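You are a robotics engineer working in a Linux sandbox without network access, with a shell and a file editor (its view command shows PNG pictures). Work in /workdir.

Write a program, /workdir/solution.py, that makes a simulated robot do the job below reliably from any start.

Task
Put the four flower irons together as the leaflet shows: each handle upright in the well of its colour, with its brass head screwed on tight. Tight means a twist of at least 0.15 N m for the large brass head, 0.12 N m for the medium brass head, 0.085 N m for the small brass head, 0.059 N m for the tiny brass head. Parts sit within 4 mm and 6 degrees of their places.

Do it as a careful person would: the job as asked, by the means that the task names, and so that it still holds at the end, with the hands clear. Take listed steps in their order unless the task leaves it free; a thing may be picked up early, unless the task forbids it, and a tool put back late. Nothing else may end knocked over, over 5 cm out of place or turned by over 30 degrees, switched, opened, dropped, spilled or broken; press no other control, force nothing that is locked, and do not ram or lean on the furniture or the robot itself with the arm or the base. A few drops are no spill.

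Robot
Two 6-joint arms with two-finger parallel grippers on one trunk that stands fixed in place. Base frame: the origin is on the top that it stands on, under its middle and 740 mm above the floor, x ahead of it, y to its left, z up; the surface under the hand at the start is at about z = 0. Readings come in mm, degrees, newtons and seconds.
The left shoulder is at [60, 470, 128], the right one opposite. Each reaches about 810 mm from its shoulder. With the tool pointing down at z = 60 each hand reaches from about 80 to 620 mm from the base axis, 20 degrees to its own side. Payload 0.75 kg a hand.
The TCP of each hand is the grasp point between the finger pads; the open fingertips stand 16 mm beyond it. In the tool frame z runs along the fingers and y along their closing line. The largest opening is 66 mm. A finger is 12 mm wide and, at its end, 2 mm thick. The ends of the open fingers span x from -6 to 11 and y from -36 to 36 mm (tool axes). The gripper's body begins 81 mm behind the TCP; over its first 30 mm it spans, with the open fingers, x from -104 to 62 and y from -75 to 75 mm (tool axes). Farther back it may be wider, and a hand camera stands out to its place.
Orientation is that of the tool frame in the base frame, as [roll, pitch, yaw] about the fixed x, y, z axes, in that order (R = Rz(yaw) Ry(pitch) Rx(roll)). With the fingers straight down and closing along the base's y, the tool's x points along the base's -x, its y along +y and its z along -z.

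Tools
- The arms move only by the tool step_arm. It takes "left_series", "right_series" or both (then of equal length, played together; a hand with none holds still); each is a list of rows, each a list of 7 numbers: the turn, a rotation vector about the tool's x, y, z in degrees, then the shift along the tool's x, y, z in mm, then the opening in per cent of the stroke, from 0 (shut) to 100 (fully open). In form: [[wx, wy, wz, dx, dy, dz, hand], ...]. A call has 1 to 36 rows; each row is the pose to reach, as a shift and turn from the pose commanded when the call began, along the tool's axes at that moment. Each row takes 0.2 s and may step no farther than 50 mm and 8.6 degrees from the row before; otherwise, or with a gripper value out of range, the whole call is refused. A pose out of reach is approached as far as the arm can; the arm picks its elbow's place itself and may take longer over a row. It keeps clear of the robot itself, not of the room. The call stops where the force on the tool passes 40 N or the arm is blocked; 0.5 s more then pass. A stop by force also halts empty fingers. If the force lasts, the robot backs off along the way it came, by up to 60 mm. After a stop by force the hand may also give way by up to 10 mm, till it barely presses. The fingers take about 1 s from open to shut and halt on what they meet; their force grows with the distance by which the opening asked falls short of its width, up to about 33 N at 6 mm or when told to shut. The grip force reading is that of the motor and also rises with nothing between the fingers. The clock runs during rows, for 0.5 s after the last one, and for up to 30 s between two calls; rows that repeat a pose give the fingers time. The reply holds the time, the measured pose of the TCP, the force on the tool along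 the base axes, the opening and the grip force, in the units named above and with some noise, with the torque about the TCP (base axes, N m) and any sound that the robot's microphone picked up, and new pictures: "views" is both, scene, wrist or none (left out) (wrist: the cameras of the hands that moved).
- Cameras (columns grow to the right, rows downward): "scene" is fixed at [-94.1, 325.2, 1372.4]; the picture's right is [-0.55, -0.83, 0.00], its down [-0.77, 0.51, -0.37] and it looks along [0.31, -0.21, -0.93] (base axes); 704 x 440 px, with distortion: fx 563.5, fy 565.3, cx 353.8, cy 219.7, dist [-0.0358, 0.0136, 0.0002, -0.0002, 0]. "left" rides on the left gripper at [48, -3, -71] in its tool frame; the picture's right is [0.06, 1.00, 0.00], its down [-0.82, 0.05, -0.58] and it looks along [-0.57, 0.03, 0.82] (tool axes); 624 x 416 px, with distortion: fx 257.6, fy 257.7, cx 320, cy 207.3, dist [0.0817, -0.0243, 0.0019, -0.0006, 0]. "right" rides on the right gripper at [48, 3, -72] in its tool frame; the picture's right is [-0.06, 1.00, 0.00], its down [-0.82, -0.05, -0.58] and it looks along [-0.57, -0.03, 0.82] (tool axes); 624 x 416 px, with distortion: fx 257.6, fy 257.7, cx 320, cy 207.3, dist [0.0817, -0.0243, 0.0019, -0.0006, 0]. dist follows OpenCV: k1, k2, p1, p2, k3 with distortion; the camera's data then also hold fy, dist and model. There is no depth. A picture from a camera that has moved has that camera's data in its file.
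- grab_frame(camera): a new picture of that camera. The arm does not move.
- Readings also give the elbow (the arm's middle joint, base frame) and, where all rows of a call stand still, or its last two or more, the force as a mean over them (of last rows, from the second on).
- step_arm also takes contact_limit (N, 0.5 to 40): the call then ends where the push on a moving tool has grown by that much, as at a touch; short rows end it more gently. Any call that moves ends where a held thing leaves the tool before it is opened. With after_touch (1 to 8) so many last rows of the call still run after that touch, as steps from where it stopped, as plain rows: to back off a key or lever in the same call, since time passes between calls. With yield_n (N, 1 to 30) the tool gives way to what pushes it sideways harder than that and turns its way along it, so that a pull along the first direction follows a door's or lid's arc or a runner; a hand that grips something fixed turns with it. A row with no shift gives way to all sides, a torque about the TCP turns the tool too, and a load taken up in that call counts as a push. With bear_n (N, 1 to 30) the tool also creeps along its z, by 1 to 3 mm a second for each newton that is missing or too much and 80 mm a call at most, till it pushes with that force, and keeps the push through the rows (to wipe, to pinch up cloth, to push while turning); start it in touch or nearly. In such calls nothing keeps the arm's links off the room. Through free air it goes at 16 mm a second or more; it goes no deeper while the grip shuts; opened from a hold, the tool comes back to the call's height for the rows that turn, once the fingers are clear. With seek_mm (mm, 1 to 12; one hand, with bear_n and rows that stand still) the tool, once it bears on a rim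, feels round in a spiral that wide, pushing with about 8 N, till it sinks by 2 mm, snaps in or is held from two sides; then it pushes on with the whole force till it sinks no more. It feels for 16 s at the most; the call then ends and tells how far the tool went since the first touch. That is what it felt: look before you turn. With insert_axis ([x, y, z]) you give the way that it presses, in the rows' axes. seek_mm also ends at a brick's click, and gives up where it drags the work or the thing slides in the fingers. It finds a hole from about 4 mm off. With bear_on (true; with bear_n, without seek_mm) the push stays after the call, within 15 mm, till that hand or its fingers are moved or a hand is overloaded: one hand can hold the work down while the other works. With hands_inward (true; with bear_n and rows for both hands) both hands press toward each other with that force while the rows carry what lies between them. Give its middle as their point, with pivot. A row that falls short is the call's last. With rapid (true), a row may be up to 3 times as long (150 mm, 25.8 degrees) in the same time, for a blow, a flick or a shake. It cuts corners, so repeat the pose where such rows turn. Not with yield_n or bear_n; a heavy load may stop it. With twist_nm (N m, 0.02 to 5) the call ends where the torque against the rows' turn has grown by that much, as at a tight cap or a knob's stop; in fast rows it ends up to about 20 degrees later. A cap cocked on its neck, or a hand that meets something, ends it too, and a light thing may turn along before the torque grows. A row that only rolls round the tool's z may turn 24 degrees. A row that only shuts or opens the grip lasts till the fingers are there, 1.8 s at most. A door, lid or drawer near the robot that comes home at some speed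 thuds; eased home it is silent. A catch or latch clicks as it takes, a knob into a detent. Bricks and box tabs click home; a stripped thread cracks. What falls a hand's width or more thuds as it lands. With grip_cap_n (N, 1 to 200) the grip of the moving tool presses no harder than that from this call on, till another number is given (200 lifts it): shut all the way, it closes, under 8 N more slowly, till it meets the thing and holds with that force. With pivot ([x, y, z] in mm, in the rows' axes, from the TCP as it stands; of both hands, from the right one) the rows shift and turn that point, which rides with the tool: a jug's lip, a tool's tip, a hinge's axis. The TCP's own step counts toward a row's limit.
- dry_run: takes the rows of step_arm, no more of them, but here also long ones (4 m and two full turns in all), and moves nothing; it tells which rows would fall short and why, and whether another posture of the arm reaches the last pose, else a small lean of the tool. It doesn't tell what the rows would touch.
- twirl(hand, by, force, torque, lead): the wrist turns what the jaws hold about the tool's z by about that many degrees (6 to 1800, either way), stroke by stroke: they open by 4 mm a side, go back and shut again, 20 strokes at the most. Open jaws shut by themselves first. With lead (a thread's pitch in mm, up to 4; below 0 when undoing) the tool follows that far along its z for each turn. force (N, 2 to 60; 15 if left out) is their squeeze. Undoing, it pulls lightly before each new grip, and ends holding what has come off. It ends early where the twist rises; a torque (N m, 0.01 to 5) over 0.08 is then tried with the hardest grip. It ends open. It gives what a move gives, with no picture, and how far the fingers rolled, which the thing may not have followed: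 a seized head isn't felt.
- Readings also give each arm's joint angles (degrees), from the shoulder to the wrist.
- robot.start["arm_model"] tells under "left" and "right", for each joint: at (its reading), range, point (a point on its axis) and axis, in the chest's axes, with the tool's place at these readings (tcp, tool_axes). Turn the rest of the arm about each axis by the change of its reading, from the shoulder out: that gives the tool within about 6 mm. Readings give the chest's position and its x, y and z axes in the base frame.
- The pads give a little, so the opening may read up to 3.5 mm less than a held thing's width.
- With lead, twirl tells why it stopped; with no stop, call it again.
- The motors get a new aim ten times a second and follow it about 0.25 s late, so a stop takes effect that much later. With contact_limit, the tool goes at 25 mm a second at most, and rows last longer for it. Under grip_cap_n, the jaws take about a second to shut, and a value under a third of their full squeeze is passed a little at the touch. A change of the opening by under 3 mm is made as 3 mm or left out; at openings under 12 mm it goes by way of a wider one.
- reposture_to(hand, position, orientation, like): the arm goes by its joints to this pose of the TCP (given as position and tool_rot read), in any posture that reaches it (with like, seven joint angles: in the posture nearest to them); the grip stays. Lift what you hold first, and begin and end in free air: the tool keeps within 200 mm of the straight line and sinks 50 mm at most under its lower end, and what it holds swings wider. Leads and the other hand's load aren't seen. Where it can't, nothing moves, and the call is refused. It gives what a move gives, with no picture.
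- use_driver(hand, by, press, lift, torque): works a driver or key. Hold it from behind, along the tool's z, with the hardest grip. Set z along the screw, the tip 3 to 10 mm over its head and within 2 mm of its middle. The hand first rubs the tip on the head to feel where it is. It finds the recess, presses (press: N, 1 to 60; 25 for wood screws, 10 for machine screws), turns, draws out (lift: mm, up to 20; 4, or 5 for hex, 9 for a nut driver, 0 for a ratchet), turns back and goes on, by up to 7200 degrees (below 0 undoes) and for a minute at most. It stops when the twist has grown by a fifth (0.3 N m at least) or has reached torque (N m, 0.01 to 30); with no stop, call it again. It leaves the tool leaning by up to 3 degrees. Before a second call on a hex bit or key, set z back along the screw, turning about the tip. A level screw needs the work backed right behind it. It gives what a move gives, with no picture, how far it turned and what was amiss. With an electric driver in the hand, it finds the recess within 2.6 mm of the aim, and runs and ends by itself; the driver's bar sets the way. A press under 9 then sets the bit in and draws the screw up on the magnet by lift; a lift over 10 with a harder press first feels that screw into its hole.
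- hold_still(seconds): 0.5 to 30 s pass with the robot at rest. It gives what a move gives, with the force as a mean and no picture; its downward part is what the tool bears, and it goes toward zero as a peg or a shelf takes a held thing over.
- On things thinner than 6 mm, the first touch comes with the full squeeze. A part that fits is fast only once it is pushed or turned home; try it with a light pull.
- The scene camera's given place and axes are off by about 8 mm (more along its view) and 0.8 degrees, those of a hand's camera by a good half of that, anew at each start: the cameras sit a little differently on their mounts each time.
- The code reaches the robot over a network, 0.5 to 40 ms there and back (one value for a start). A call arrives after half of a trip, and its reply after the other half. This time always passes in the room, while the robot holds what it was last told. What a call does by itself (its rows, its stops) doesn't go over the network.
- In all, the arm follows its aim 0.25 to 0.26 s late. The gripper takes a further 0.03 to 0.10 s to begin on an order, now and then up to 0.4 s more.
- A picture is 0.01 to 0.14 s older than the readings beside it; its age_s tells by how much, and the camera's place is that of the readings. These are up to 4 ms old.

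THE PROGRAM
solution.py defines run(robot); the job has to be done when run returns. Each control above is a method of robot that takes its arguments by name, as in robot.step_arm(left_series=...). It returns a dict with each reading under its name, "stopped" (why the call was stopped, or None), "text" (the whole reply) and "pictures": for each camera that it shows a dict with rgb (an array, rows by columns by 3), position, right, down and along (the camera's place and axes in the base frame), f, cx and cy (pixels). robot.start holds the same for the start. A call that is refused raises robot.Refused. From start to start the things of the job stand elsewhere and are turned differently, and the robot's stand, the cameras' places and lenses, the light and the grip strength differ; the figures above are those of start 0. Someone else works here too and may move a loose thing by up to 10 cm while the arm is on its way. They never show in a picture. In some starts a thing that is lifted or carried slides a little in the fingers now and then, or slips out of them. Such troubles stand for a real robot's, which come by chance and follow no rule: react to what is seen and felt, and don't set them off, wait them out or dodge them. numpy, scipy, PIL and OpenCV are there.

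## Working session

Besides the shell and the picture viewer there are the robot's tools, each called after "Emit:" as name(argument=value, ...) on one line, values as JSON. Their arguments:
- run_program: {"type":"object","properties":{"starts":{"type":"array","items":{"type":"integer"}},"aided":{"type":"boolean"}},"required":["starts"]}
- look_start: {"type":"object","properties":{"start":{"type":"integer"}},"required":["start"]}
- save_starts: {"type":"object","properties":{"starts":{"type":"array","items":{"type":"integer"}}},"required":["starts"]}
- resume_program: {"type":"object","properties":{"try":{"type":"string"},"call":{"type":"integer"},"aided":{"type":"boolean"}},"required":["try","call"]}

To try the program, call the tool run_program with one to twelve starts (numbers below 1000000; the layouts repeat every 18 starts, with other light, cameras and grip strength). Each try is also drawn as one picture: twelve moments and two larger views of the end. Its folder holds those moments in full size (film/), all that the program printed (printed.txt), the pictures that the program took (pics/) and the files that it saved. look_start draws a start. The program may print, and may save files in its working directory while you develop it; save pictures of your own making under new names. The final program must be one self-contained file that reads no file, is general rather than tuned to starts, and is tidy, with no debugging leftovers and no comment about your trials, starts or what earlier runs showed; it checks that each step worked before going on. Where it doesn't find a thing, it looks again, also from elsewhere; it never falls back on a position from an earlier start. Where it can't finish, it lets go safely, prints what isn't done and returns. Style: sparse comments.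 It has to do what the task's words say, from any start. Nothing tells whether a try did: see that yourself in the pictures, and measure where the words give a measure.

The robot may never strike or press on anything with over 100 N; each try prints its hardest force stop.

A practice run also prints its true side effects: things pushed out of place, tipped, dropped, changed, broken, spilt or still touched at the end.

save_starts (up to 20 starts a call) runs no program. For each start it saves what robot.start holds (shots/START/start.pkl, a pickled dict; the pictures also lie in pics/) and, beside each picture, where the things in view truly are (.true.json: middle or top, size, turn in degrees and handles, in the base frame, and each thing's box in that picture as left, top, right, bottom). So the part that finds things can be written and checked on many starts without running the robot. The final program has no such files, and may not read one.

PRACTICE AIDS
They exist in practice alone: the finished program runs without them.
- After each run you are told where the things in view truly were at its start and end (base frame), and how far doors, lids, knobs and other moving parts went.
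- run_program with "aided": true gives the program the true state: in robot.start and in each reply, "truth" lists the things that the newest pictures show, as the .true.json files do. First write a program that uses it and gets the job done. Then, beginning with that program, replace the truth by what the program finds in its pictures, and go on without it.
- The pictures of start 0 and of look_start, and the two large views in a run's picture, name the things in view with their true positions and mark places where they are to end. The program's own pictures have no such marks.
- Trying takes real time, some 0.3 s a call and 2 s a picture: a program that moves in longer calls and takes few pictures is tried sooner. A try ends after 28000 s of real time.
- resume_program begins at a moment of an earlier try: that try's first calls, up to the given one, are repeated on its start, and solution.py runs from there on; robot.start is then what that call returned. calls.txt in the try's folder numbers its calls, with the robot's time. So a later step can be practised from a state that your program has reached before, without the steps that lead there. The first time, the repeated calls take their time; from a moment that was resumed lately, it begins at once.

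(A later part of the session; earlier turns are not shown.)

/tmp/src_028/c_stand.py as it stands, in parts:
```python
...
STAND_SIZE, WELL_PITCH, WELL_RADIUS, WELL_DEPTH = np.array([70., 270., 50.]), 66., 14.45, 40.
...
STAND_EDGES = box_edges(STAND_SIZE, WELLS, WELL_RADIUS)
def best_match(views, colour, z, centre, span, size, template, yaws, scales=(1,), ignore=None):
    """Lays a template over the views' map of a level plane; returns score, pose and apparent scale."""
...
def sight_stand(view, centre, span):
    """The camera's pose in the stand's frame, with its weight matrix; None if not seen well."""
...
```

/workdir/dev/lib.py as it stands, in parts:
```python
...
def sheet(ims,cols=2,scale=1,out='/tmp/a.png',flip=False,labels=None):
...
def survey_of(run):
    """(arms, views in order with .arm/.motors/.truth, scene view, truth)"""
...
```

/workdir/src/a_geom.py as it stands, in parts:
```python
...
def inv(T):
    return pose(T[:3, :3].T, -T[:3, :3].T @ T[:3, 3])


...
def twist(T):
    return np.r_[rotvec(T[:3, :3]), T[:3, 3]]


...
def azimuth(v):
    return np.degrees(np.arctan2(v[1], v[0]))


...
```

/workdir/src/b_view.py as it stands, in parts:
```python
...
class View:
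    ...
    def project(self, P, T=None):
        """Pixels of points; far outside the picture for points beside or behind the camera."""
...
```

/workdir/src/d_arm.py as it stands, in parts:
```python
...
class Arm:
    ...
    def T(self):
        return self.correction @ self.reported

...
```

```bash
cd /workdir && cat src/d_arm.py src/f_room.py src/z_run.py dev/build.sh dev/dbghead.py dev/dbgtail.py 2>/dev/null; ls dev
```

```text
# -------------------------------------------------------------------- arms

FULL_OPENING = 66.
JOINT_PLAY = np.array([0.22, 0.5, 0.25, 0.1, 0.08, 0.25])


class Arm:
    """One arm: its true pose, and moves that make up for the joints' sag and friction."""

    def __init__(self, robot, side, latest, pair):
        self.robot, self.side, self.latest, self.pair = robot, side, latest, pair
        self.sign = 1 if side == 'right' else -1
        self.offsets, self.mount_error, self.sightings = np.zeros(6), np.zeros(6), []
        self.sag, self.gain = np.zeros(6), np.ones(3)
        self.part = self.hold = None
        self.aim, self.opening = self.reported, FULL_OPENING
        self.mount = inv(self.reported) @ View(robot.start['pictures'][side]).reported

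    def reading(self, name):
        return np.array(self.latest[f'{self.side}_{name}'], float)

    @property
    def reported(self):
        return pose(Rotation.from_euler('xyz', self.reading('tool_rot'), degrees=True).as_matrix(),
                    self.reading('position'))

    @property
    def motors(self):
        return np.delete(self.reading('joint angles'), 2)

    @property
    def q(self):
        return self.motors + self.offsets

    @property
    def wound(self):
        """How far the wrist is rolled in the way that tightens."""
        return self.sign * self.q[5]

    @property
    def correction(self):
        return forward(self.sign, self.q) @ inv(forward(self.sign, self.motors))

    @property
    def T(self):
        return self.correction @ self.reported

    @property
    def width(self):
        return float(self.reading('width'))

    @property
    def camera(self):
        """The camera's true pose in the tool frame."""
        return self.mount @ nudge(self.mount_error)

    @property
    def anchored(self):
        """Whether the hand grips a part that stands in the stand."""
        return self.part is not None and self.part.T is not None

    def spheres(self):
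        return hand_spheres(self.width, () if self.part is None else carried(self.hold, self.part.spheres))

    def call(self, tool, **arguments):
        reply = getattr(self.robot, tool)(**arguments)
        self.latest.update(reply)
        return reply

    def play(self, aims, **options):
        """Sends poses as rows."""
        for first in range(0, len(aims), 36):
            batch = aims[first:first + 36]
            rows = [[*map(float, twist(inv(self.aim) @ T)), 100 * self.opening / FULL_OPENING] for T in batch]
            reply = self.call('step_arm', **{self.side + '_series': rows}, **options)
            self.aim = batch[-1]
            dbg('  ', self.side, len(rows), 'rows', 'at', self.T[:3, 3], 'lag', (self.reported - self.aim)[:3, 3], 'F', self.reading('wrist_force'), 'w', self.width, self.latest[self.side + '_grasp_force'], 't', reply['t'], reply['stopped'] or '', options or '')  #DBG
            if 'out of reach' in reply['text']: dbg('#     ', [l for l in reply['text'].split('\n') if 'out of reach' in l][0][55:170])  #DBG
            if reply['stopped']:
                for arm in self.pair:
                    arm.aim = arm.reported
            for arm in self.pair:
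                if arm.part is not None and arm.width < 3:
                    raise Trouble(f'the {arm.part.name} has slipped out of the fingers')
            if reply['stopped']:
                raise Trouble(f'the {self.side} arm {reply["stopped"].split(";")[0]}')
            if norm((self.reported - self.aim)[:3, 3]) > 80:
                self.aim = self.reported
                raise Trouble(f'the {self.side} arm fell short')

    def learn_sag(self, moved):
        aimed = inverse(self.sign, self.aim)
        if aimed is not None:
            lead = aimed - self.motors
            sag = np.where(abs(moved) > 0.15, lead - np.sign(moved) * JOINT_PLAY,
                           np.clip(self.sag, lead - JOINT_PLAY, lead + JOINT_PLAY))
            self.sag = np.clip(sag, -5, 5)

    def follow(self, path, speed=1., rest=0, touching=False):
        """Moves through true joint angles, leading each joint by its sag and friction."""
        aimed = inverse(self.sign, self.aim)
        last = self.q
        lead = self.sag if aimed is None else aimed - self.motors
        aims = [self.aim]
        for q in path:
            lead = np.where(abs(q - last) > 0.1, self.sag + np.sign(q - last) * JOINT_PLAY, lead)
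            last = np.where(abs(q - last) > 0.1, q, last)
            aims.append(forward(self.sign, np.clip(q - self.offsets + lead, JOINT_LOW + 0.5, JOINT_HIGH - 0.5)))
        cost = np.cumsum([0] + [max(norm(d[3:]) / 40, norm(d[:3]) / 7.5, 1e-6) / speed
                                for d in (twist(inv(a) @ b) for a, b in zip(aims, aims[1:]))])
        marks = np.interp(np.linspace(0, cost[-1], int(np.ceil(cost[-1])) + 1)[1:], cost, np.arange(len(aims)))
        index = np.minimum(marks.astype(int), len(aims) - 2)
        rows = [blend(aims[i], aims[i + 1], m - i) for i, m in zip(index, marks)]
        before = self.motors
        self.play(rows + rows[-1:] * rest)
        if not touching:
            self.learn_sag(path[-1] - path[-10] if len(path) > 20 else self.motors - before)

    def move(self, T, speed=0.4, rest=0, touching=False):
        """Moves the tool along a straight line."""
        now = self.T
        d = twist(inv(now) @ T)
        n = int(max(norm(d[3:]) / 8, norm(d[:3]) / 3)) + 1
        path = [inverse(self.sign, attainable(self.sign, blend(now, T, k / n))) for k in range(1, n + 1)]
        if any(q is None for q in path) or abs(np.diff([self.q] + path, axis=0)).max() > 45:
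            raise Trouble('a pose is out of reach')
        self.follow(path, speed, rest, touching)

    def settle(self, T, point, tolerance, tries=3, touching=False):
        """Moves until the tool's point lies where it would at T. Returns by how far it misses that."""
        for _ in range(tries):
            self.move(T, 0.25, touching=touching)
            miss = apply(self.T, point) - apply(T, point)
            dbg('     settle', miss)  #DBG
            if norm(miss / tolerance) < 1:
                break
        return norm(miss)

    def push(self, way, rows=3):
        """Shifts the aim, for the soft joints to press with."""
        self.play([shifted(self.aim, way * k / rows) for k in range(1, rows + 1)])

    def roll(self, degrees):
        """Turns the tool about its z. Returns the torque with which the wrist turns it then."""
        rows = int(abs(degrees) / 23.6) + 1
        self.play([self.aim @ pose(turn(degrees * k / rows * Z)) for k in range(1, rows + 1)])
        return -self.reading('ft_torque') @ self.reported[:3, 2]

    def grip(self, opening, force=200):
        self.opening = float(np.clip(opening, 0, FULL_OPENING))
        self.play([self.aim] * 3, grip_cap_n=force)

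    def look(self):
        view = View(self.robot.grab_frame(camera=self.side)['pictures'][self.side])
        view.arm, view.motors = self, self.motors
        return self.locate(view)

    def locate(self, view):
        """Gives a view of this arm's camera its true pose and colours."""
        if (view.gain != self.gain).any():
            view.balance(self.gain)
        view.on_tool = inv(forward(self.sign, view.motors)) @ view.reported
        view.T = forward(self.sign, view.motors + self.offsets) @ view.on_tool @ nudge(self.mount_error)
        view.tool = view.T @ inv(self.camera)
        return view


# ----------------------------------------------------- obstacles and paths

def finger_points():
    """Points on one shut finger, from its sections: z, least and greatest x, thickness."""
    sections = np.array([(-75, -25, 28, 24), (-42, -25, 28, 23), (-20, -16, 17, 15), (0, -8, 11, 8), (16, -2, 8, 2)])
    points = []
    for z in (16, 8, 0, -10, -20, -31, -42, -53, -64):
        low, high, thick = (np.interp(z, sections[:, 0], sections[:, k]) for k in (1, 2, 3))
        points += [(x, y, z, 0) for x in np.linspace(low, high, 2 + (z < 0)) for y in (0.11 * (16 - z), thick)]
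    return np.array(points)


FINGER = finger_points()
HAND_BODY = np.array([(x, y, -88, 21) for x in (-25, -4, 17) for y in np.linspace(-62, 62, 6)] + [
    (-15, 0, -118, 38), (-60, 0, -117, 32), (-90, 0, -117, 38), (48, 0, -84, 24), (30, 0, -105, 24),
    (0, 0, -160, 44), (0, 0, -200, 50)])
FIXTURES = np.concatenate(
    [chain([0, 0, 0], [0, 0, 30], 55), chain([0, 0, 60], [0, 0, 100], 42), chain([0, 0, 90], [-170, 0, 590], 28)]
    + [chain(shoulder(s) * [1, 1, 0.2], shoulder(s) + 15 * Z, 74) for s in (-1, 1)]
    + [[(*(shoulder(s) * [1, 1, 0] + 90 * heading(a)), 26) for a in range(0, 360, 20)] for s in (-1, 1)])
TRAVEL = np.array([18., 95.])  # clearance on the way: from the things, and from the table
JOINT_LEVER = np.array([9., 9., 8., 4., 4., 2.])
EASY_LOW, EASY_HIGH = np.array([-60, -70, 29, -166, 14, -168]), np.array([135, 66, 170, 168, 123.5, 168])


def hand_spheres(opening, load=()):
    finger = FINGER + [0, opening / 2, 0, 0]
    return np.concatenate([finger, finger * [1, -1, 1, 1], HAND_BODY, np.reshape(load, (-1, 4))])


def arm_spheres(sign, q, hand):
    elbow, wrist, T = links(sign, q)
    upper = np.linspace(shoulder(sign), elbow, 7)[4:6]
    return np.concatenate([carried(T, hand), np.c_[np.r_[upper, np.linspace(elbow, wrist, 8)[:7]],
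                                                   [45, 48, 66, 48, 42, 42, 46, 54, 54]]])


def reach(sign, T):
    """Joint angles for a pose that is well within reach, else None."""
    q = inverse(sign, T)
    return q if q is not None and (q > EASY_LOW).all() and (q < EASY_HIGH).all() else None


def strain(q):
    """From 0 in the middle of the joints' ranges to 1 at the end of one."""
    return ramp(np.minimum(q - EASY_LOW, EASY_HIGH - q).min(), 20, 0) ** 2


def sphere_gaps(A, B):
    """Each sphere of A's distance from the nearest one of B."""
    square = np.sum(A[:, :3] ** 2, 1)[:, None] + np.sum(B[:, :3] ** 2, 1) - 2 * A[:, :3] @ B[:, :3].T
    return (np.sqrt(np.maximum(square, 0)) - B[:, 3]).min(1) - A[:, 3]


def upright_box(T, size):
    """A box that stands on the table: its middle's pose and its size."""
    return shifted(T, size[2] / 2 * Z), size


class Room:
    """The boxes and spheres that one arm has to keep clear of."""

    def __init__(self, sign, hand, boxes, spheres):
        self.sign, self.hand, self.spheres = sign, hand, spheres
        self.boxes = np.array([inv(T) for T, _ in boxes])
        self.half = np.array([size for _, size in boxes], float)[:, None] / 2

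    def gaps(self, S):
        d = abs(S[:, :3] @ self.boxes[:, :3, :3].transpose(0, 2, 1) + self.boxes[:, None, :3, 3]) - self.half
        to_boxes = (norm(np.maximum(d, 0)) + np.minimum(d.max(-1), 0)).min(0)
        return np.minimum(to_boxes - S[:, 3], sphere_gaps(S, self.spheres))

    def margins(self, q):
        """The distance of each piece of the arm from the things, and from the table."""
        S = arm_spheres(self.sign, q, self.hand)
        return np.c_[self.gaps(S), S[:, 2] - S[:, 3]]

    def clearance(self, q):
        return self.margins(q).min(0)

    def route(self, start, goal):
        """Joint angles on a short free way; only near its ends may it be as tight as they are."""
        poses = [forward(self.sign, q) for q in (start, goal)]
        exits = [reach(self.sign, shifted(backed(T, back), up * Z)) for T in poses
                 for up, back in ((0, 40), (50, 0), (50, 50), (0, 100), (120, 0), (200, 30))]

        def spare(q):
            point = forward(self.sign, q)[:3, 3]
            needs = [least + widening * max(norm(point - T[:3, 3]) - 40, 0) for T, least in zip(poses, tightest)]
            return (self.margins(q) - np.minimum(np.minimum(*needs), TRAVEL)).min()

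        for slack, widening in ((2, 0.25), (6, 0.1)):
            tightest = [np.maximum(M.min(0), np.minimum(M, 5)) - slack for M in map(self.margins, (start, goal))]
            way = road([start, goal] + [q for q in exits if q is not None and spare(q) > 0], spare)
            if way is not None:
                return np.concatenate([np.linspace(a, b, int(abs(a - b).max() / 2) + 2)[1:] for a, b in zip(way, way[1:])])
        raise Trouble('there is no free way')


def passable(a, b, spare):
    length, t = abs(b - a) @ JOINT_LEVER + 1e-6, 0
    while t < 1 and (room := spare(a + t * (b - a))) >= 0:
        t += (room + 8) / length
    return t >= 1


def road(nodes, spare):
    """A way from the first node to the second on a road map that grows until there is one, or None."""
    known, rng = {}, np.random.default_rng(0)
    for _ in range(10):
        Q = np.array(nodes)
        while True:
            cost = norm((Q[:, None] - Q) * JOINT_LEVER) + 30
            cost[:2, 2:] *= 1 + cost[:2, 2:] / 3000
            for (i, j), free in known.items():
                cost[i, j] *= free
            before = dijkstra(np.triu(cost, 1), directed=False, indices=1, return_predecessors=True)[1]
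            if before[0] < 0:
                break
            way = [0]
            while way[-1] != 1:
                way.append(before[way[-1]])
            for i, j in map(sorted, zip(way, way[1:])):
                if (i, j) not in known:
                    known[i, j] = passable(Q[i], Q[j], spare)
                if not known[i, j]:
                    break
            else:
                return Q[way]
        tried = Q[0] + rng.random((40, 1)) * (Q[1] - Q[0]) + rng.normal(size=(40, 6)) * [20, 18, 18, 35, 25, 50]
        nodes += [q for q in np.clip(tried, EASY_LOW, EASY_HIGH) if spare(q) > 5][:8]


def run(robot):
    robot = wrap(robot)  #DBG
    Job(robot).work()
#!/bin/bash
# usage: build.sh main.py
cd /workdir
cat src/a_geom.py dev/dbghead.py dev/dbgtail.py $(ls src/[b-y]_*.py) "$@" > solution.py
python3 -m py_compile solution.py
import pickle, os, time
np.set_printoptions(precision=2, suppress=True, linewidth=200)
_DBG = None
def dbg(*a):
    if _DBG: print(*a, file=_DBG, flush=True)
    elif os.environ.get('DBG'): print(*a)
def dbg_open():
    global _DBG
    _DBG = open('dbg.txt', 'w')

class Recorder:
    def __init__(self, robot):
        self._r = robot; self.start = robot.start; self.Refused = robot.Refused; self.n = 0; self.truth = {}
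        self._f = open('rec.pkl', 'wb'); self._keep('start', {}, robot.start)
    def _keep(self, name, kw, r):
        for t in r.get('truth', []) or []: self.truth[t['name']] = t
        pickle.dump((self.n, name, kw, r), self._f); self._f.flush()
    def __getattr__(self, name):
        def f(**kw):
            self.n += 1
            r = getattr(self._r, name)(**kw); self._keep(name, kw, r)
            if name == 'grab_frame': dbg('   [call %d picture %s]' % (self.n, kw))
            return r
        return f
    def __reduce__(self): return (_the_robot, ())
_ROBOT = None
def _the_robot(): return _ROBOT
class _Unp(pickle.Unpickler):
    def find_class(self, m, n):
        return globals()[n] if n in globals() and m.split('.')[0] not in ('numpy', 'scipy', 'builtins') else super().find_class(m, n)
def checkpoint(name, obj):
    import types, sys
    mod = types.ModuleType('ckpt'); sys.modules['ckpt'] = mod
    for k, v in list(globals().items()):
        if (isinstance(v, type) or k == '_the_robot') and getattr(v, '__module__', None) in (__name__, 'ckpt', 'builtins') and k[0] != '_' or k == '_the_robot':
            v.__module__ = 'ckpt'; setattr(mod, k, v)
    pickle.dump((obj, _ROBOT.n, _ROBOT.truth), open('ck_%s_%d.pkl' % (name, _ROBOT.n), 'wb')); dbg('=== checkpoint', name, 'call', _ROBOT.n)
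def restore(path):
    obj, n, truth = _Unp(open(path, 'rb')).load(); _ROBOT.n = n; _ROBOT.truth = truth
    return obj
def wrap(robot):
    global _ROBOT
    dbg_open(); _ROBOT = Recorder(robot)
    return _ROBOT
def true_offset(head, handle, T):
    t = _ROBOT.truth if _ROBOT else {}
    a, b = t.get(head.name.replace(' ', ' brass ')), t.get(handle.name.replace(' ', ' iron '))
    if not a or not b: return ''
    d = np.array(a['centre']) + (head.length - 29.25) * T[:3, 2] - np.array(b['centre']) - 66 * Z
    return 'TRUE %s tilts %s %s' % (d, a['tilt'], b['tilt'])
def true_turn(job, arm, head, handle):
    if not _ROBOT.truth: return ''
    arm.look(); t = _ROBOT.truth
    a, b = t.get(head.name.replace(' ', ' brass ')), t.get(handle.name.replace(' ', ' iron '))
    return 'TRUE head %s %s %s handle %s %s %s' % (a['centre'], a['yaw'], a['tilt'], b['centre'], b['yaw'], b['tilt'])
def true_place(part, T):
    t = (_ROBOT.truth if _ROBOT else {}).get(part.name.replace(' head', ' brass head').replace(' handle', ' iron handle'))
    if not t: return ''
    return 'TRUE off %s at %s tilt %s' % ((apply(T, (29.3 if 'head' in part.name else 66) * Z) - t['centre']).round(), t['centre'], t['tilt'])
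base0.py
base1.py
base2.py
build.sh
calib1.py
calib2.py
cam.py
dbghead.py
dbgtail.py
e1.py
e2.py
e3.py
e4.py
e5.py
e6.py
e7.py
e8.py
e9.py
ed.py
expcal.py
fits.py
gstat.py
jumps.py
kin.py
last.sh
lib.py
mkdata.py
mont.py
pairs.py
pics.py
plot.py
replay.py
sum.sh
tfind.py
tplan.py
```

```bash
cd /workdir && cat src/i_plan.py; cat dev/lib.py dev/pics.py dev/ed.py dev/sum.sh
```

```text
# ------------------------------------------------------------ choosing poses

Option = collections.namedtuple('Option', 'cost arm pose width opening spheres', defaults=(None,) * 3)
THREAD_START = 12.  # degrees by which a head is turned to catch the thread
STROKE = 320.
DETOUR = 4.  # the cost of laying a part down and taking it anew


def cheapest(options):
    return min(options, key=lambda option: option.cost, default=None)


def spun(T, degrees):
    return T @ pose(turn(degrees * Z))


def rating(arm, room, poses, least=3.):
    """The cost of moving through these tool poses; infinite if one is out of reach or has a gap under least."""
    Q = []
    for T in poses:
        Q.append(reach(arm.sign, T))
        if Q[-1] is None or abs(Q[-1] - Q[0]).max() > 70:
            return np.inf
    gaps = np.full(2, np.inf)
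    for q in Q:
        gaps = np.minimum(gaps, room.clearance(q))
        if gaps.min() < least:
            return np.inf
    return 24 / (gaps[0] + 5) + 4 * ramp(gaps[1], 2, -2) + 1.5 * max(map(strain, Q)) + abs(Q[0][3]) / 120


def downward(arm, point, back):
    """The most upright pose that points at a point from back mm away, wound back for a stroke, and its tilt."""
    az = azimuth(point - shoulder(arm.sign))
    for tilt in range(0, 19, 2):
        q = reach(arm.sign, backed(pose(tool_axes(az, tilt), point), back))
        if q is not None:
            return forward(arm.sign, np.r_[q[:5], -arm.sign * STROKE / 2]), tilt
    return None, None


class Planner(Bench):
    """Chooses arms and tool poses. Chance enters the costs after a failure, so that a new try differs."""

    restless = 0.

    def lone_room(self, arm, opening, without):
        return self.room(arm, hand_spheres(opening), without, station(self.other(arm), *HOME))

    def offer(self, options, cost, *rest):
        if cost < np.inf:
            options.append(Option(cost + self.restless * self.rng.random(), *rest))

    def lifted(self, part, G):
        """The tool's pose when it has drawn the part from where it lies or stands."""
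        axis = part.T[:3, 2]
        return shifted(G, 65 * (axis * np.sign(axis[2]) if abs(axis[2]) > 0.7 else Z))

    def grasps(self, arm, part, hold, width):
        options = []
        for margin, shallow, cost in ((22, 0, 0), (13, 0, 0.8), (13, 4, 1.6)):
            room = self.lone_room(arm, width + margin, [part])
            for spin in range(0, 360, 8):
                G = backed(spun(part.T, spin) @ inv(hold), shallow)
                if G[2, 2] < -0.15:
                    self.offer(options, cost + 3 * abs(G[2, 1]) + rating(arm, room, [
                        G, backed(G, 25), backed(G, 70), self.lifted(part, G)], -1.5), arm, G, width, width + margin)
        return options

    def placings(self, arm, part, hold, width, least=0.):
        options, place = [], self.place_of(part)
        room = self.lone_room(arm, width + 20, [part, self.mate(part)] if part in self.heads else [part])
        hand = hand_spheres(width + 20)
        for spin in range(0, 360, 10):
            G = spun(place, spin) @ inv(hold)
            last = spun(place, spin + THREAD_START * (part in self.heads)) @ inv(hold)
            poses = [G, shifted(G, (40 if part in self.heads else 65) * Z), last, backed(last, 38)]
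            cost = rating(arm, room, poses, least)
            if cost < np.inf:
                S = np.concatenate([arm_spheres(arm.sign, reach(arm.sign, T), hand) for T in poses])
                self.offer(options, cost, arm, G, width, width + 20, S)
        return options

    def steadyings(self, arm, handle):
        """Ways to hold a handle that stands in its well."""
        options = []
        for s, extra in ((handle.BULGE, 0), (handle.WAIST, 2)):
            width = 2 * handle.radius(s)
            room = self.lone_room(arm, width + 20, [handle, self.mate(handle)])
            for slant, spin in itertools.product((97, 105, 112, 120, 135, -120, -135), range(0, 360, 10)):
                G = spun(self.place_of(handle), spin) @ inv(hold_at(s, slant))
                cost = extra + abs(abs(slant) - 105) / 30 + 3 * (slant < 0) + rating(arm, room, [G, backed(G, 38)])
                if cost < np.inf:
                    S = arm_spheres(arm.sign, reach(arm.sign, G), hand_spheres(width))
                    self.offer(options, cost, arm, G, width, width + 20, S)
        return options

    def twirlings(self, arm, head):
        options, opening = [], 2 * head.ball + 14
        hand = hand_spheres(opening)
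        G, tilt = downward(arm, head.T[:3, 3], 7)
        if G is not None and tilt <= 10 and downward(arm, head.T[:3, 3], 45)[0] is not None:
            poses = [spun(G, roll) for roll in np.linspace(0, STROKE, 9)]
            room = self.lone_room(arm, opening, [head, self.mate(head)])
            cost = tilt / 2 + max(rating(arm, room, [T]) for T in poses)
            if cost < np.inf:
                self.offer(options, cost, arm, G, 2 * head.ball, opening,
                           np.concatenate([arm_spheres(arm.sign, reach(arm.sign, T), hand) for T in poses]))
        return options

    def team(self, workers, holders, crosswise=0.):
        """The cheapest pair in which the arms keep apart, with its cost; crosswise rates the cameras' angle."""
        best = (np.inf, None, None)
        for a, b in sorted(itertools.product(workers, holders), key=lambda pair: pair[0].cost + pair[1].cost):
            if a.cost + b.cost > best[0]:
                break
            eyes = [unit((apply(o.pose, o.arm.mount[:3, 3]) - b.pose[:3, 3])[:2]) for o in (a, b)]
            cost = a.cost + b.cost + crosswise * (eyes[0] @ eyes[1]) ** 2
            if cost < best[0] and (gap := sphere_gaps(a.spheres, b.spheres).min()) > 8:
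                best = min(best, (cost + 10 / gap, a, b), key=lambda pair: pair[0])
        return best

    def direct_grasp(self, part):
        """The best grasp with which the part can be put straight in its place, or None."""
        options = []
        for arm in self.arms:
            holders = None
            for cost, hold, width, fits in part.holds():
                grasp = cheapest(self.grasps(arm, part, hold, width)) if fits else None
                if grasp is None or options and cost + grasp.cost > cheapest(options).cost - 0.5:
                    continue
                placings = self.placings(arm, part, hold, width, 3)
                if part in self.heads and placings:
                    holders = holders or self.steadyings(self.other(arm), self.mate(part))
                    cost += self.team(placings, holders, 3)[0]
                else:
                    cost += min([placing.cost for placing in placings], default=np.inf)
                self.offer(options, cost + grasp.cost, grasp.arm, grasp)
        return cheapest(options).pose if options else None

    def any_grasp(self, part):
        return cheapest(grasp._replace(cost=grasp.cost + cost) for arm in self.arms
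                        for cost, hold, width, _ in part.holds() for grasp in self.grasps(arm, part, hold, width))

    def best_grasp(self, part):
        """The grasp to take the part with, and whether that is only to lay it down where it is easier to take."""
        direct = self.direct_grasp(part)
        detour = self.any_grasp(part) if direct is None or direct.cost > DETOUR + 2 else None
        if detour is not None and (direct is None or detour.cost + DETOUR < direct.cost):
            return detour, True
        return direct, False

    def boxed_in(self, part):
        """Whether the part will be much harder to take when its turn comes than it is now."""
        order = [p for handle in self.handles for p in (handle, self.mate(handle))]
        earlier = order[:order.index(part)]
        poses = [p.T for p in earlier]
        try:
            for p in earlier:
                p.T = self.place_of(p)
            later, detour = self.best_grasp(part)
        finally:
            for p, T in zip(earlier, poses):
                p.T = T
        if later is not None and later.cost < DETOUR:
            return False
        now = self.any_grasp(part)
        dbg('# boxed in?', part.name, later and later.cost, detour, now and now.cost)  #DBG
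        return now is not None and (later is None or later.cost > now.cost + (1 if detour else DETOUR))

    def free_spot(self, arm):
        """A tool pose that lays the held part on the open table; steeply only if it must."""
        part, room = arm.part, self.lone_room(arm, arm.width + 14, [])
        favourite, wells = np.array([320, 200 if part in self.handles else -250]), apply(self.stand, WELLS)[:, :2]
        for slope in (0, 25, 50):
            options = []
            for az in range(0, 360, 30):
                T = part.lying(along(heading(az), part.girth * Z))
                if slope:
                    axis = turn(az * Z) @ turn(slope * Y) @ X
                    T = along(axis, (3 - part.length * axis[2]) * Z)
                G = min((spun(T, spin) @ inv(arm.hold) for spin in range(0, 360, 6)), key=lambda G: G[2, 2])
                for spot in itertools.product(range(150, 460, 50), range(-440, 441, 55), [1]):
                    gap = room.gaps(carried(shifted(T, spot), part.spheres)).min()
                    middle = apply(shifted(T, spot), part.length / 3 * Z)[:2]
                    cost = (60 / max(gap, 1) + norm(middle - favourite) / 200 + 4 * ramp(norm(middle - self.rack), 220, 160)
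                            + 3 * ramp(norm(middle - wells).min(), 170, 70) + 2 * ramp(norm(middle), 260, 150))
                    if gap > 22 and (not options or cost < cheapest(options).cost):
                        P = shifted(G, spot)
                        self.offer(options, cost + rating(arm, room, [P, backed(P, 45), shifted(P, 70 * Z)], -1.5), arm, P)
            if options:
                return cheapest(options).pose
        raise Trouble(f'there is no room to lay the {part.name} down')
import glob, os

for _f in ['/workdir/src/a_geom.py','/workdir/dev/dbghead.py']+sorted(glob.glob('/workdir/src/[b-y]_*.py')):
    exec(compile(open(_f).read(),_f,'exec'))
exec(compile(open('/workdir/dev/dbgtail.py').read(),'dbgtail','exec'))
def records(run):
    out=[]
    with open(run+'/rec.pkl','rb') as f:
        while True:
            try: out.append(pickle.load(f))
            except EOFError: return out
def load_ck(path):
    return _Unp(open(path,'rb')).load()
class FakeRobot:
    def grab_frame(self,camera): return self.reply
def views_of(run, arms):
    """calibrated views of a recorded run: {call: (view, arm side, width, true tool, q)}"""
    out={}; fr=FakeRobot()
    for n,name,kw,r in records(run):
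        if name=='grab_frame':
            if kw['camera']=='scene': out[n]=View(r['pictures']['scene']); continue
            a=arms[kw['camera']=='right']; a.robot=fr; fr.reply=r; v=a.look(); v.side=a.side; v.width=a.width; v.tools=[b.T for b in arms]; v.truth={t['name']:t for t in r.get('truth',[]) or []}; out[n]=v
        elif 'left_position' in r: arms[0].latest.update(r)
    return out
def sheet(ims,cols=2,scale=1,out='/tmp/a.png',flip=False,labels=None):
    o=[]
    for k,im in enumerate(ims):
        im=np.ascontiguousarray(im[::-1,::-1] if flip else im).astype(np.uint8)
        if im.ndim==2: im=np.dstack([im]*3)
        im=cv2.resize(im,None,fx=scale,fy=scale,interpolation=cv2.INTER_CUBIC if scale>1 else cv2.INTER_AREA)
        if labels: cv2.putText(im,str(labels[k]),(3,13),0,.45,(255,255,0),1)
        o.append(im)
    h=max(i.shape[0] for i in o); w=max(i.shape[1] for i in o)
    W=np.zeros((h*((len(o)+cols-1)//cols),w*cols,3),np.uint8)
    for k,i in enumerate(o): W[h*(k//cols):h*(k//cols)+i.shape[0],w*(k%cols):w*(k%cols)+i.shape[1]]=i
    cv2.imwrite(out,W[...,::-1])
def overlay(v,items,scale=2,crop=None):
    im=cv2.resize(v.rgb,None,fx=scale,fy=scale,interpolation=cv2.INTER_CUBIC); pts=[]
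    for part,T in items:
        P,_,_=part.outline(apply(inv(T),v.eye)); uv=v.project(apply(T,np.r_[P,[[0,0,part.profile[-1,0]]]])); pts.append(uv)
        for p in uv: cv2.circle(im,tuple(np.round(((p+.5)*scale-.5)*8).astype(int)),8,(0,255,255),-1,cv2.LINE_AA,3)
    if crop:
        pts=np.concatenate(pts); pts=pts[pts[:,0]>-900]; c=(pts.min(0)+pts.max(0))/2*scale
        im=cv2.getRectSubPix(im,crop,tuple(np.round(c).astype(float)))
    return im
def moved_view(v, T):
    import copy
    w = copy.copy(v); w.T = T @ v.T; return w
def survey_of(run):
    """(arms, views in order with .arm/.motors/.truth, scene view, truth)"""
    rec=records(run); st=rec[0][3]
    class R: start=st
    latest=dict(st); latest.pop('pictures'); arms=[Arm(R,s,latest,[]) for s in('left','right')]
    V=views_of(run,arms); truth={}
    for n,name,kw,r in rec:
        for t in r.get('truth',[]) or []: truth[t['name']]=t
    return arms,[v for v in V.values() if hasattr(v,'arm')],[v for v in V.values() if not hasattr(v,'arm')],truth
SURVEYS=sorted(glob.glob('/workdir/runs/02[45]_start*'),key=lambda d:int(d.split('start')[1]))
def dataset(run):
    arms,V,sc,truth=survey_of(run); D=pickle.load(open(run+'/data.pkl','rb'))
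    for a,c in zip(arms,D['cal']): a.offsets,a.mount_error,a.sightings=c
    for v in V: v.arm.locate(v)
    return arms,V,D
HEADS = {'large': Head('large', 38, 8, .15), 'medium': Head('medium', 28, 6, .12), 'small': Head('small', 22, 5, .085), 'tiny': Head('tiny', 16, 4, .059)}
def dataset(run):
    arms,V,sc,truth=survey_of(run); D=pickle.load(open(run+'/data.pkl','rb'))
    for a,c in zip(arms,D['cal']): a.offsets,a.mount_error,a.sightings=c
    for v in V: v.arm.locate(v)
    for a in arms: a.gain=white_balance([v for v in V if v.arm is a],D['stand'])
    for v in V: v.arm.locate(v)
    return arms,V,D
class Refused(Exception): pass
exec(open('/workdir/dev/lib.py').read())
import sys
# usage: pics.py cols scale run:call,call ...
ims=[];lab=[]
for a in sys.argv[3:]:
    run,calls=a.split(':'); calls=[int(c) for c in calls.split(',')]; got={}
    with open(glob.glob('/workdir/runs/'+run+'*')[0]+'/rec.pkl','rb') as f:
        while len(got)<len(calls):
            try: n,name,kw,r=pickle.load(f)
            except EOFError: break
            if n in calls and name=='grab_frame': got[n]=np.asarray(r['pictures'][kw['camera']]['rgb'])[...,:3]
    for c in calls:
        if c in got: ims.append(got[c]); lab.append('%s %d'%(run,c))
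sheet(ims,int(sys.argv[1]),float(sys.argv[2]),labels=lab)
import re
def sub(path, old, new, count=1):
    s=open(path).read()
    assert s.count(old)>=1, (path, old[:60])
    assert count!=1 or s.count(old)==1, ('many', path, old[:60])
    open(path,'w').write(s.replace(old,new))
def between(path, start, end, new):
    s=open(path).read(); i=s.index(start); j=s.index(end,i+1) if end else len(s)
    open(path,'w').write(s[:i]+new+s[j:])
#!/bin/bash
# usage: sum.sh RUNNO
cd /workdir/runs
for d in $1_start*; do echo "== $d calls $(wc -l < $d/calls.txt) picks $(grep -c '^# pick' $d/dbg.txt) pecks $(grep -c 'pecked' $d/dbg.txt)"; grep -n 'TROUBLE\|^# search\|^# moved\|^#      \(the\|row\|an:\)' $d/dbg.txt | cut -c1-130 | head -${2:-12}; done
```

```bash
cd /workdir && export OMP_NUM_THREADS=1 && python3 dev/pics.py 3 0.75 032_start37:283,287,289 && grep -n '^#' runs/032_start37/dbg.txt | sed -n 1,200p | cut -c1-190 | grep -n -A28 'pick medium' | head -70; ls runs/032_start37 | head -50
```

```text
27:509:# pick medium head right cost 0.5 axis [-0.95  0.    0.31] tool z [ 0.11  0.11 -0.99] 50.0
28-526:# steady green handle left cost 1.3246064328658476 tool z [ 0.84  0.48 -0.26]
29-536:# hover cost 1.3 tool z [-0.49  0.82 -0.31]
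30-557:#   gauge [ 4.89 -3.33 12.58] bore [330.84  57.96 142.22] clues 3 res 0.7 tilt 1.4 TRUE [ 4.71 -1.78 11.26] tilts 1 1
31-572:#      pecked [ 0.96  3.47 -6.69]
32-574:#      rise 0.2 F [ 1.   0.7 -6.9]
33-576:#      rise 0.3 F [ 0.9  1.7 -9.2]
34-587:# confirm medium head None
35-588:# TROUBLE the medium head is not in its place 
36-592:# search medium head [331.99  55.24 209.  ]
37-599:#   verify medium head [349.06  47.07 204.79] [ 0.1  -0.22 -0.97] shares 0.93 0.95 apart [  4.13 -15.93  -0.85] TRUE off [ 10. -12.  -4.] at [342.0, 53.0, 180.0] tilt 4
38-610:#   candidate 0.23 3
39-619:#   verify medium head [ 130.53 -138.5   -65.52] [0.63 0.57 0.53] shares 0.64 0.58 apart [-56.32  21.85 -24.03] TRUE off [-193. -175. -230.] at [342.0, 53.0, 180.0] tilt 4
40-620:#   candidate 0.21 3
41-629:#   verify medium head [ 186.13 -116.76  122.79] [ 0.6   0.66 -0.46] shares 0.00 0.00 apart [0. 0. 0.] TRUE off [-138. -150.  -71.] at [342.0, 53.0, 180.0] tilt 4
42-647:#   candidate 0.22 9
43-656:#   verify medium head [196.63 361.46  31.51] [-0.06 -0.16  0.99] shares 0.24 0.19 apart [8.23 6.89 8.5 ] TRUE off [-147.  304. -120.] at [342.0, 53.0, 180.0] tilt 4
44-657:#   candidate 0.19 9
45-666:#   verify medium head [ 144.73 -158.29  110.75] [-0.56 -0.83  0.01] shares 0.00 0.00 apart [0. 0. 0.] TRUE off [-214. -236.  -69.] at [342.0, 53.0, 180.0] tilt 4
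46-667:#   candidate 0.14 9
47-676:#   verify medium head [ 174.08 -121.06  123.46] [ 0.08  0.22 -0.97] shares 0.00 0.00 apart [0. 0. 0.] TRUE off [-166. -168.  -85.] at [342.0, 53.0, 180.0] tilt 4
48-692:#   candidate 0.32 15
49-699:#   verify medium head [ 148.81 -172.09  -56.25] [ 0.48  0.85 -0.19] shares 1.00 0.80 apart [ 46.12 -28.2  -33.95] TRUE off [-179. -200. -242.] at [342.0, 53.0, 180.0] tilt 4
50-730:# TROUBLE the medium head was not found 
51-734:# search medium head None
52-761:#   candidate 0.37 12
53-768:#   verify medium head [ 147.89 -171.22  -56.53] [ 0.48  0.85 -0.21] shares 1.00 0.76 apart [ 40.56 -26.5  -38.11] TRUE off [-180. -199. -243.] at [342.0, 53.0, 180.0] tilt 4
54-799:# TROUBLE the medium head was not found 
55-803:# search medium head None
calls.txt
ck_over_1026.pkl
ck_over_119.pkl
ck_over_265.pkl
ck_over_873.pkl
ck_step_1009.pkl
ck_step_1047.pkl
ck_step_1130.pkl
ck_step_1132.pkl
ck_step_1134.pkl
ck_step_1198.pkl
ck_step_1269.pkl
ck_step_1336.pkl
ck_step_1338.pkl
ck_step_137.pkl
ck_step_221.pkl
ck_step_223.pkl
ck_step_247.pkl
ck_step_285.pkl
ck_step_371.pkl
ck_step_426.pkl
ck_step_493.pkl
ck_step_548.pkl
ck_step_603.pkl
ck_step_658.pkl
ck_step_713.pkl
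ck_step_768.pkl
ck_step_77.pkl
ck_step_827.pkl
ck_step_855.pkl
ck_step_894.pkl
ck_step_977.pkl
ck_step_979.pkl
ck_step_99.pkl
dbg.txt
film
film.png
pics
printed.txt
rec.pkl
solution.py
```

View /tmp/a.png

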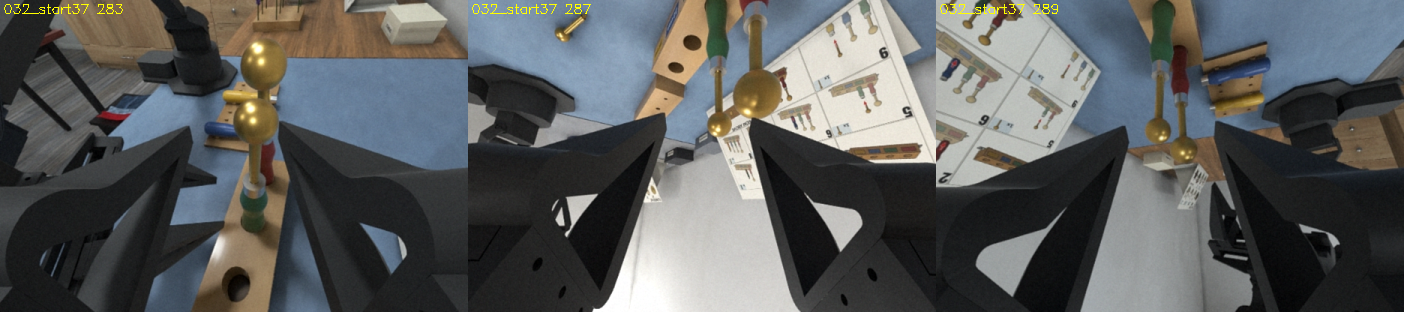

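```bash
cd /workdir && export OMP_NUM_THREADS=1 && head -60 runs/032_start40/dbg.txt | cut -c1-200; python3 dev/pics.py 3 0.75 032_start40:4,6,8,10,12,14
```

```text
   left 12 rows at [198.5 402.6 298.9] lag [ 0.07  0.72 -1.21] F [ 0.  -0.9  3.4] w 65.9 0.2 t 3.1  
   right 7 rows at [ 198.6 -399.2  301. ] lag [0.87 1.27 0.89] F [1.5 0.4 2.1] w 65.9 0.0 t 5.0  
   left 11 rows at [210.1  94.4 285.9] lag [-0.52  2.85  1.06] F [-2.   5.2 -3.3] w 65.9 0.0 t 7.8  
   [call 4 picture {'camera': 'left'}]
sighting [-0. -0. -0.  0. -0.  0.]
calibrated [325.14  72.62  -0.93] rms 0.17576033631441795 max 0.7413075265966412 [-0.1   0.16  0.11 -1.85  0.19  1.07 -0.03  0.03 -0.   -0.04 -0.54  0.83] [0. 0. 0. 0. 0. 0. 0. 0. 0. 0. 0. 0.]
   left 15 rows at [328.66  42.74 141.75] lag [-2.95 -1.14  2.35] F [-5.5  8.6 -3. ] w 65.9 0.0 t 12.1  
   [call 6 picture {'camera': 'left'}]
sighting [  0.92  -0.11  -1.14  -3.17 -40.53 -11.38]
calibrated [322.17  49.23  -7.37] rms 1.2630714837629968 max 3.252061900201413 [ -0.5    1.39  -1.7   -3.82   1.01  -5.49  -0.23   0.05   0.17 -16.2  -15.95  -4.46] [0. 0. 0. 0. 0. 0. 0. 0. 0. 0. 0. 0
   left 20 rows at [360.59  53.19 180.13] lag [-0.49 -2.68 -8.8 ] F [ 7.4 -8.8  2.6] w 65.9 0.0 t 17.1  
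   [call 8 picture {'camera': 'left'}]
no sighting
   left 7 rows at [288.97  74.8  189.94] lag [ 1.14  0.69 -3.86] F [ 3.  -5.2  1.3] w 65.9 0.2 t 19.4  
   [call 10 picture {'camera': 'left'}]
no sighting
   left 20 rows at [307.9  171.17 150.58] lag [-1.42 -1.62 -0.76] F [ 3.5 -2.9  0.4] w 65.9 0.0 t 24.3  
   [call 12 picture {'camera': 'left'}]
no sighting
   left 13 rows at [211.01 141.56 173.9 ] lag [ 1.41  1.66 -1.06] F [ 1.  -1.7 -1.6] w 65.9 0.0 t 27.9  
   [call 14 picture {'camera': 'left'}]
sighting [ 2.63 -1.5  -5.98  8.   19.73 13.9 ]
   left 21 rows at [312.36 101.16 138.34] lag [-3.87  1.97  1.13] F [-2.6  2.8 -0.9] w 65.9 0.1 t 33.1  
   [call 16 picture {'camera': 'left'}]
no sighting
   left 12 rows at [254.92  -4.03 147.32] lag [0.18 0.48 3.06] F [-1.4 10.2 -1.6] w 65.9 0.0 t 36.4  
   [call 18 picture {'camera': 'left'}]
no sighting
   left 9 rows at [329.6   53.13 141.46] lag [ 0.03 -2.38 -6.59] F [ 5.1 -8.   2.4] w 65.9 0.1 t 39.1  
   [call 20 picture {'camera': 'left'}]
no sighting
   left 12 rows at [227.39  43.72 148.25] lag [ 1.65 -0.09 -4.42] F [ 0.9 -4.5 -0.7] w 65.9 0.1 t 42.4  
   [call 22 picture {'camera': 'left'}]
sighting [  3.36  -0.33  -3.39  22.29  18.12 -14.86]
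   left 7 rows at [252.5   87.72 172.08] lag [-0.99 -0.97 -1.82] F [ 0.5 -5.5  1.3] w 65.9 0.1 t 44.7  
   [call 24 picture {'camera': 'left'}]
sighting [ 3.71  0.14 -2.74  3.29 10.94 -4.4 ]
   left 9 rows at [299.65 105.64 184.12] lag [-3.32  1.55  1.31] F [-3.5  3.6 -1.7] w 65.9 0.0 t 47.5  
   [call 26 picture {'camera': 'left'}]
no sighting
   left 11 rows at [357.73 139.1  169.  ] lag [-3.56  0.81  0.81] F [-4.5  2.6 -0.4] w 65.9 0.0 t 50.6  
   [call 28 picture {'camera': 'left'}]
sighting [ 0.87 -3.37 -4.95 14.44 16.01 -6.76]
   left 10 rows at [294.31  59.73 188.9 ] lag [-0.46  2.21  2.3 ] F [-1.   6.9 -2.4] w 65.9 0.1 t 53.6  
   [call 30 picture {'camera': 'left'}]
sighting [ -2.52   0.16  -1.03 -14.13   1.31  -1.1 ]
calibrated [319.54  33.61  -8.87] rms 7.735260830890774 max 42.68742680628988 [ -0.51   1.99   0.94  -2.8   -2.64  -5.93   0.5    0.44   0.48 -20.33   0.09 -21.61] [0. 0. 0. 0. 0. 0. 0. 0. 0. 0. 0. 0.
   left 17 rows at [270.06 158.86 148.91] lag [-1.62 -0.95 -0.01] F [ 2.4 -3.4  1.6] w 65.9 0.0 t 58.0  
   [call 32 picture {'camera': 'left'}]
sighting [ 4.59 -3.82 -5.9  41.98 24.54 12.79]
# TROUBLE the stand was not seen well enough 
   left 8 rows at [199.42 403.78 297.86] lag [-1.65  0.47 -4.63] F [ 1.2  0.  -2.5] w 65.9 0.1 t 60.5  
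# TROUBLE list index out of range Traceback (most recent call last):
  File "solution.py", line 2107, in persist
    task(*arguments)
    ~~~~^^^^^^^^^^^^
  File "solution.py", line 1386, in survey
    views += self.learn_arm(arm) + self.sweep(arm)
             ~~~~~~~~~~~~~~^^^^^
  File "solution.py", line 1361, in learn_arm
```

View /tmp/a.png

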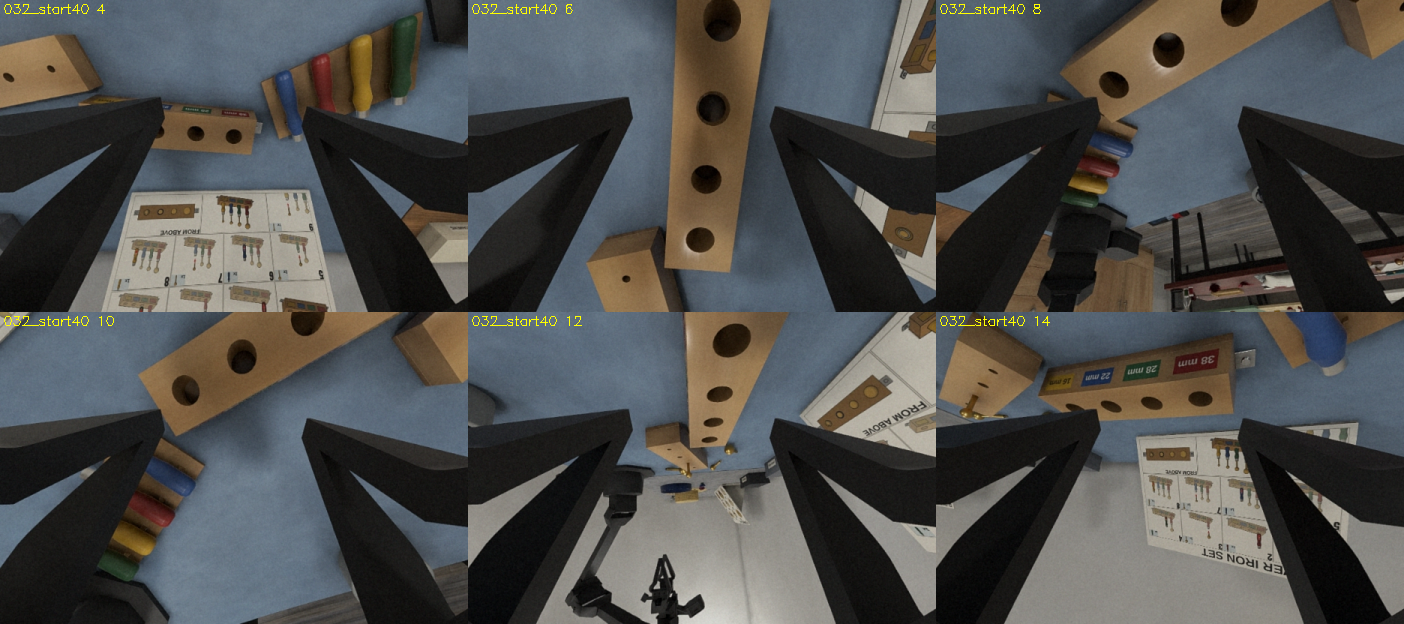

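```bash
cd /workdir && export OMP_NUM_THREADS=1 && cat > /tmp/t1.py <<'E'
exec(open('/workdir/dev/lib.py').read())
arms,V,sc,truth=survey_of('/workdir/runs/032_start40')
print({k:(t['centre'],t.get('yaw')) for k,t in truth.items() if 'stand' in k or 'block' in k})
for v in V[:14]:
    s=sight_stand(v,(290,30),150)
    sc,place,scale=best_match([v],'wood',50,(290,30),(150,150),STAND_SIZE,stand_top,range(-12,13,3),(0.9,0.95,1,1.05,1.1))
    print(round(sc,2),place[:2,3],azimuth(place[:,0]),scale, None if s is None else twist(v.T@inv(s[0])))
E
python3 /tmp/t1.py; ls runs | tr '\n' ' '; du -sh runs
```

```text
{'drilled block': ([283.0, -225.0, 21.0], -73.0)}
0.81 [312.  60.] -3.0000000000000004 1 [ -1.32   1.59  -2.62 310.42  60.38   0.81]
1.29 [324.  20.] -3.0000000000000004 1 [ -2.15   1.29  -3.5  322.01  19.89   2.39]
0.85 [336.   8.] -6.000000000000001 0.95 [ -3.66  -0.7   -2.83 338.69   2.28   0.97]
0.96 [334.   6.] -3.0000000000000004 1 [ -1.94   0.38  -3.22 332.99   5.3    5.46]
1.26 [336.  28.] 0.0 1 [ -0.53  -2.49   0.12 339.12  28.08   0.01]
1.02 [294.  24.] -3.0000000000000004 0.95 [  0.32   0.81  -2.81 306.73  12.66  -9.59]
0.64 [342. 130.] -3.0000000000000004 0.95 [ -4.85  -1.19  -1.84 342.47 132.83   1.58]
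0.66 [316.  -6.] -3.0000000000000004 0.9 [ -0.66   2.67  -3.7  325.85   0.29 -11.89]
0.62 [336.  66.] -3.0000000000000004 0.95 [ -3.46   0.69  -2.82 335.13  64.83  -3.96]
0.77 [300.   4.] -3.0000000000000004 0.9 [  0.15   2.45  -3.03 315.18   3.37 -12.53]
1.26 [310.   4.] -3.0000000000000004 1 [ -0.91   1.02  -2.99 311.24   3.07  -2.43]
1.06 [316.   8.] -3.0000000000000004 1.05 [ -2.     0.15  -2.56 314.93   9.45   4.43]
1.19 [330.  14.] -3.0000000000000004 1.05 [ -2.56  -2.11  -1.33 331.47  18.94   4.76]
1.31 [324.  20.] -3.0000000000000004 1 [ -1.14   0.97  -3.34 323.48  19.68   1.12]
002_start0 003_start0 004_start0 004_start2 005_start0 006_start0 007_start0 008_start0 009_start0 010_start0 011_start0 012_start0 013_start0 014_start0 015_start0 016_start0 017_start0 018_start0 019_start0 020_start0 021_start0 022_start0 023_start18 023_start19 023_start20 024_start18 024_start19 024_start20 024_start21 024_start22 024_start23 024_start24 024_start25 024_start26 025_start27 025_start28 025_start29 025_start30 025_start31 025_start32 025_start33 025_start34 025_start35 026_start0 027_start0 028_start19 028_start20 028_start21 028_start22 028_start23 028_start24 029_start19 029_start20 029_start21 029_start24 029_start25 029_start26 030_start27 030_start28 030_start29 030_start30 030_start31 030_start32 031_start27 032_start33 032_start34 032_start35 032_start36 032_start37 032_start40 032_start41 7.5G	runs
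```

```bash
cd /workdir && export OMP_NUM_THREADS=1 && cat > /tmp/t1.py <<'E'
exec(open('/workdir/dev/lib.py').read())
arms,V,sc,truth=survey_of('/workdir/runs/032_start40')
ims=[]
for v in [V[0],V[1],V[6],V[8]]:
    s=sight_stand(v,(290,30),150)
    im=cv2.resize(v.rgb,None,fx=1,fy=1).copy()
    for p in v.project(STAND_EDGES[0],s[0]): cv2.circle(im,tuple(np.round(p).astype(int)),1,(0,255,255),-1)
    ims.append(im)
sheet(ims,2,1.2)
E
python3 /tmp/t1.py; grep -i stand runs/032_start40/printed.txt | head; ls shots | tr '\n' ' '; df -h /workdir | tail -1
```

```text
Trouble: the stand was not seen well enough
0 1 10 11 12 13 14 15 16 17 2 3 4 5 6 7 8 9 /dev/vda        252G  8.9G   73G  11% /
```

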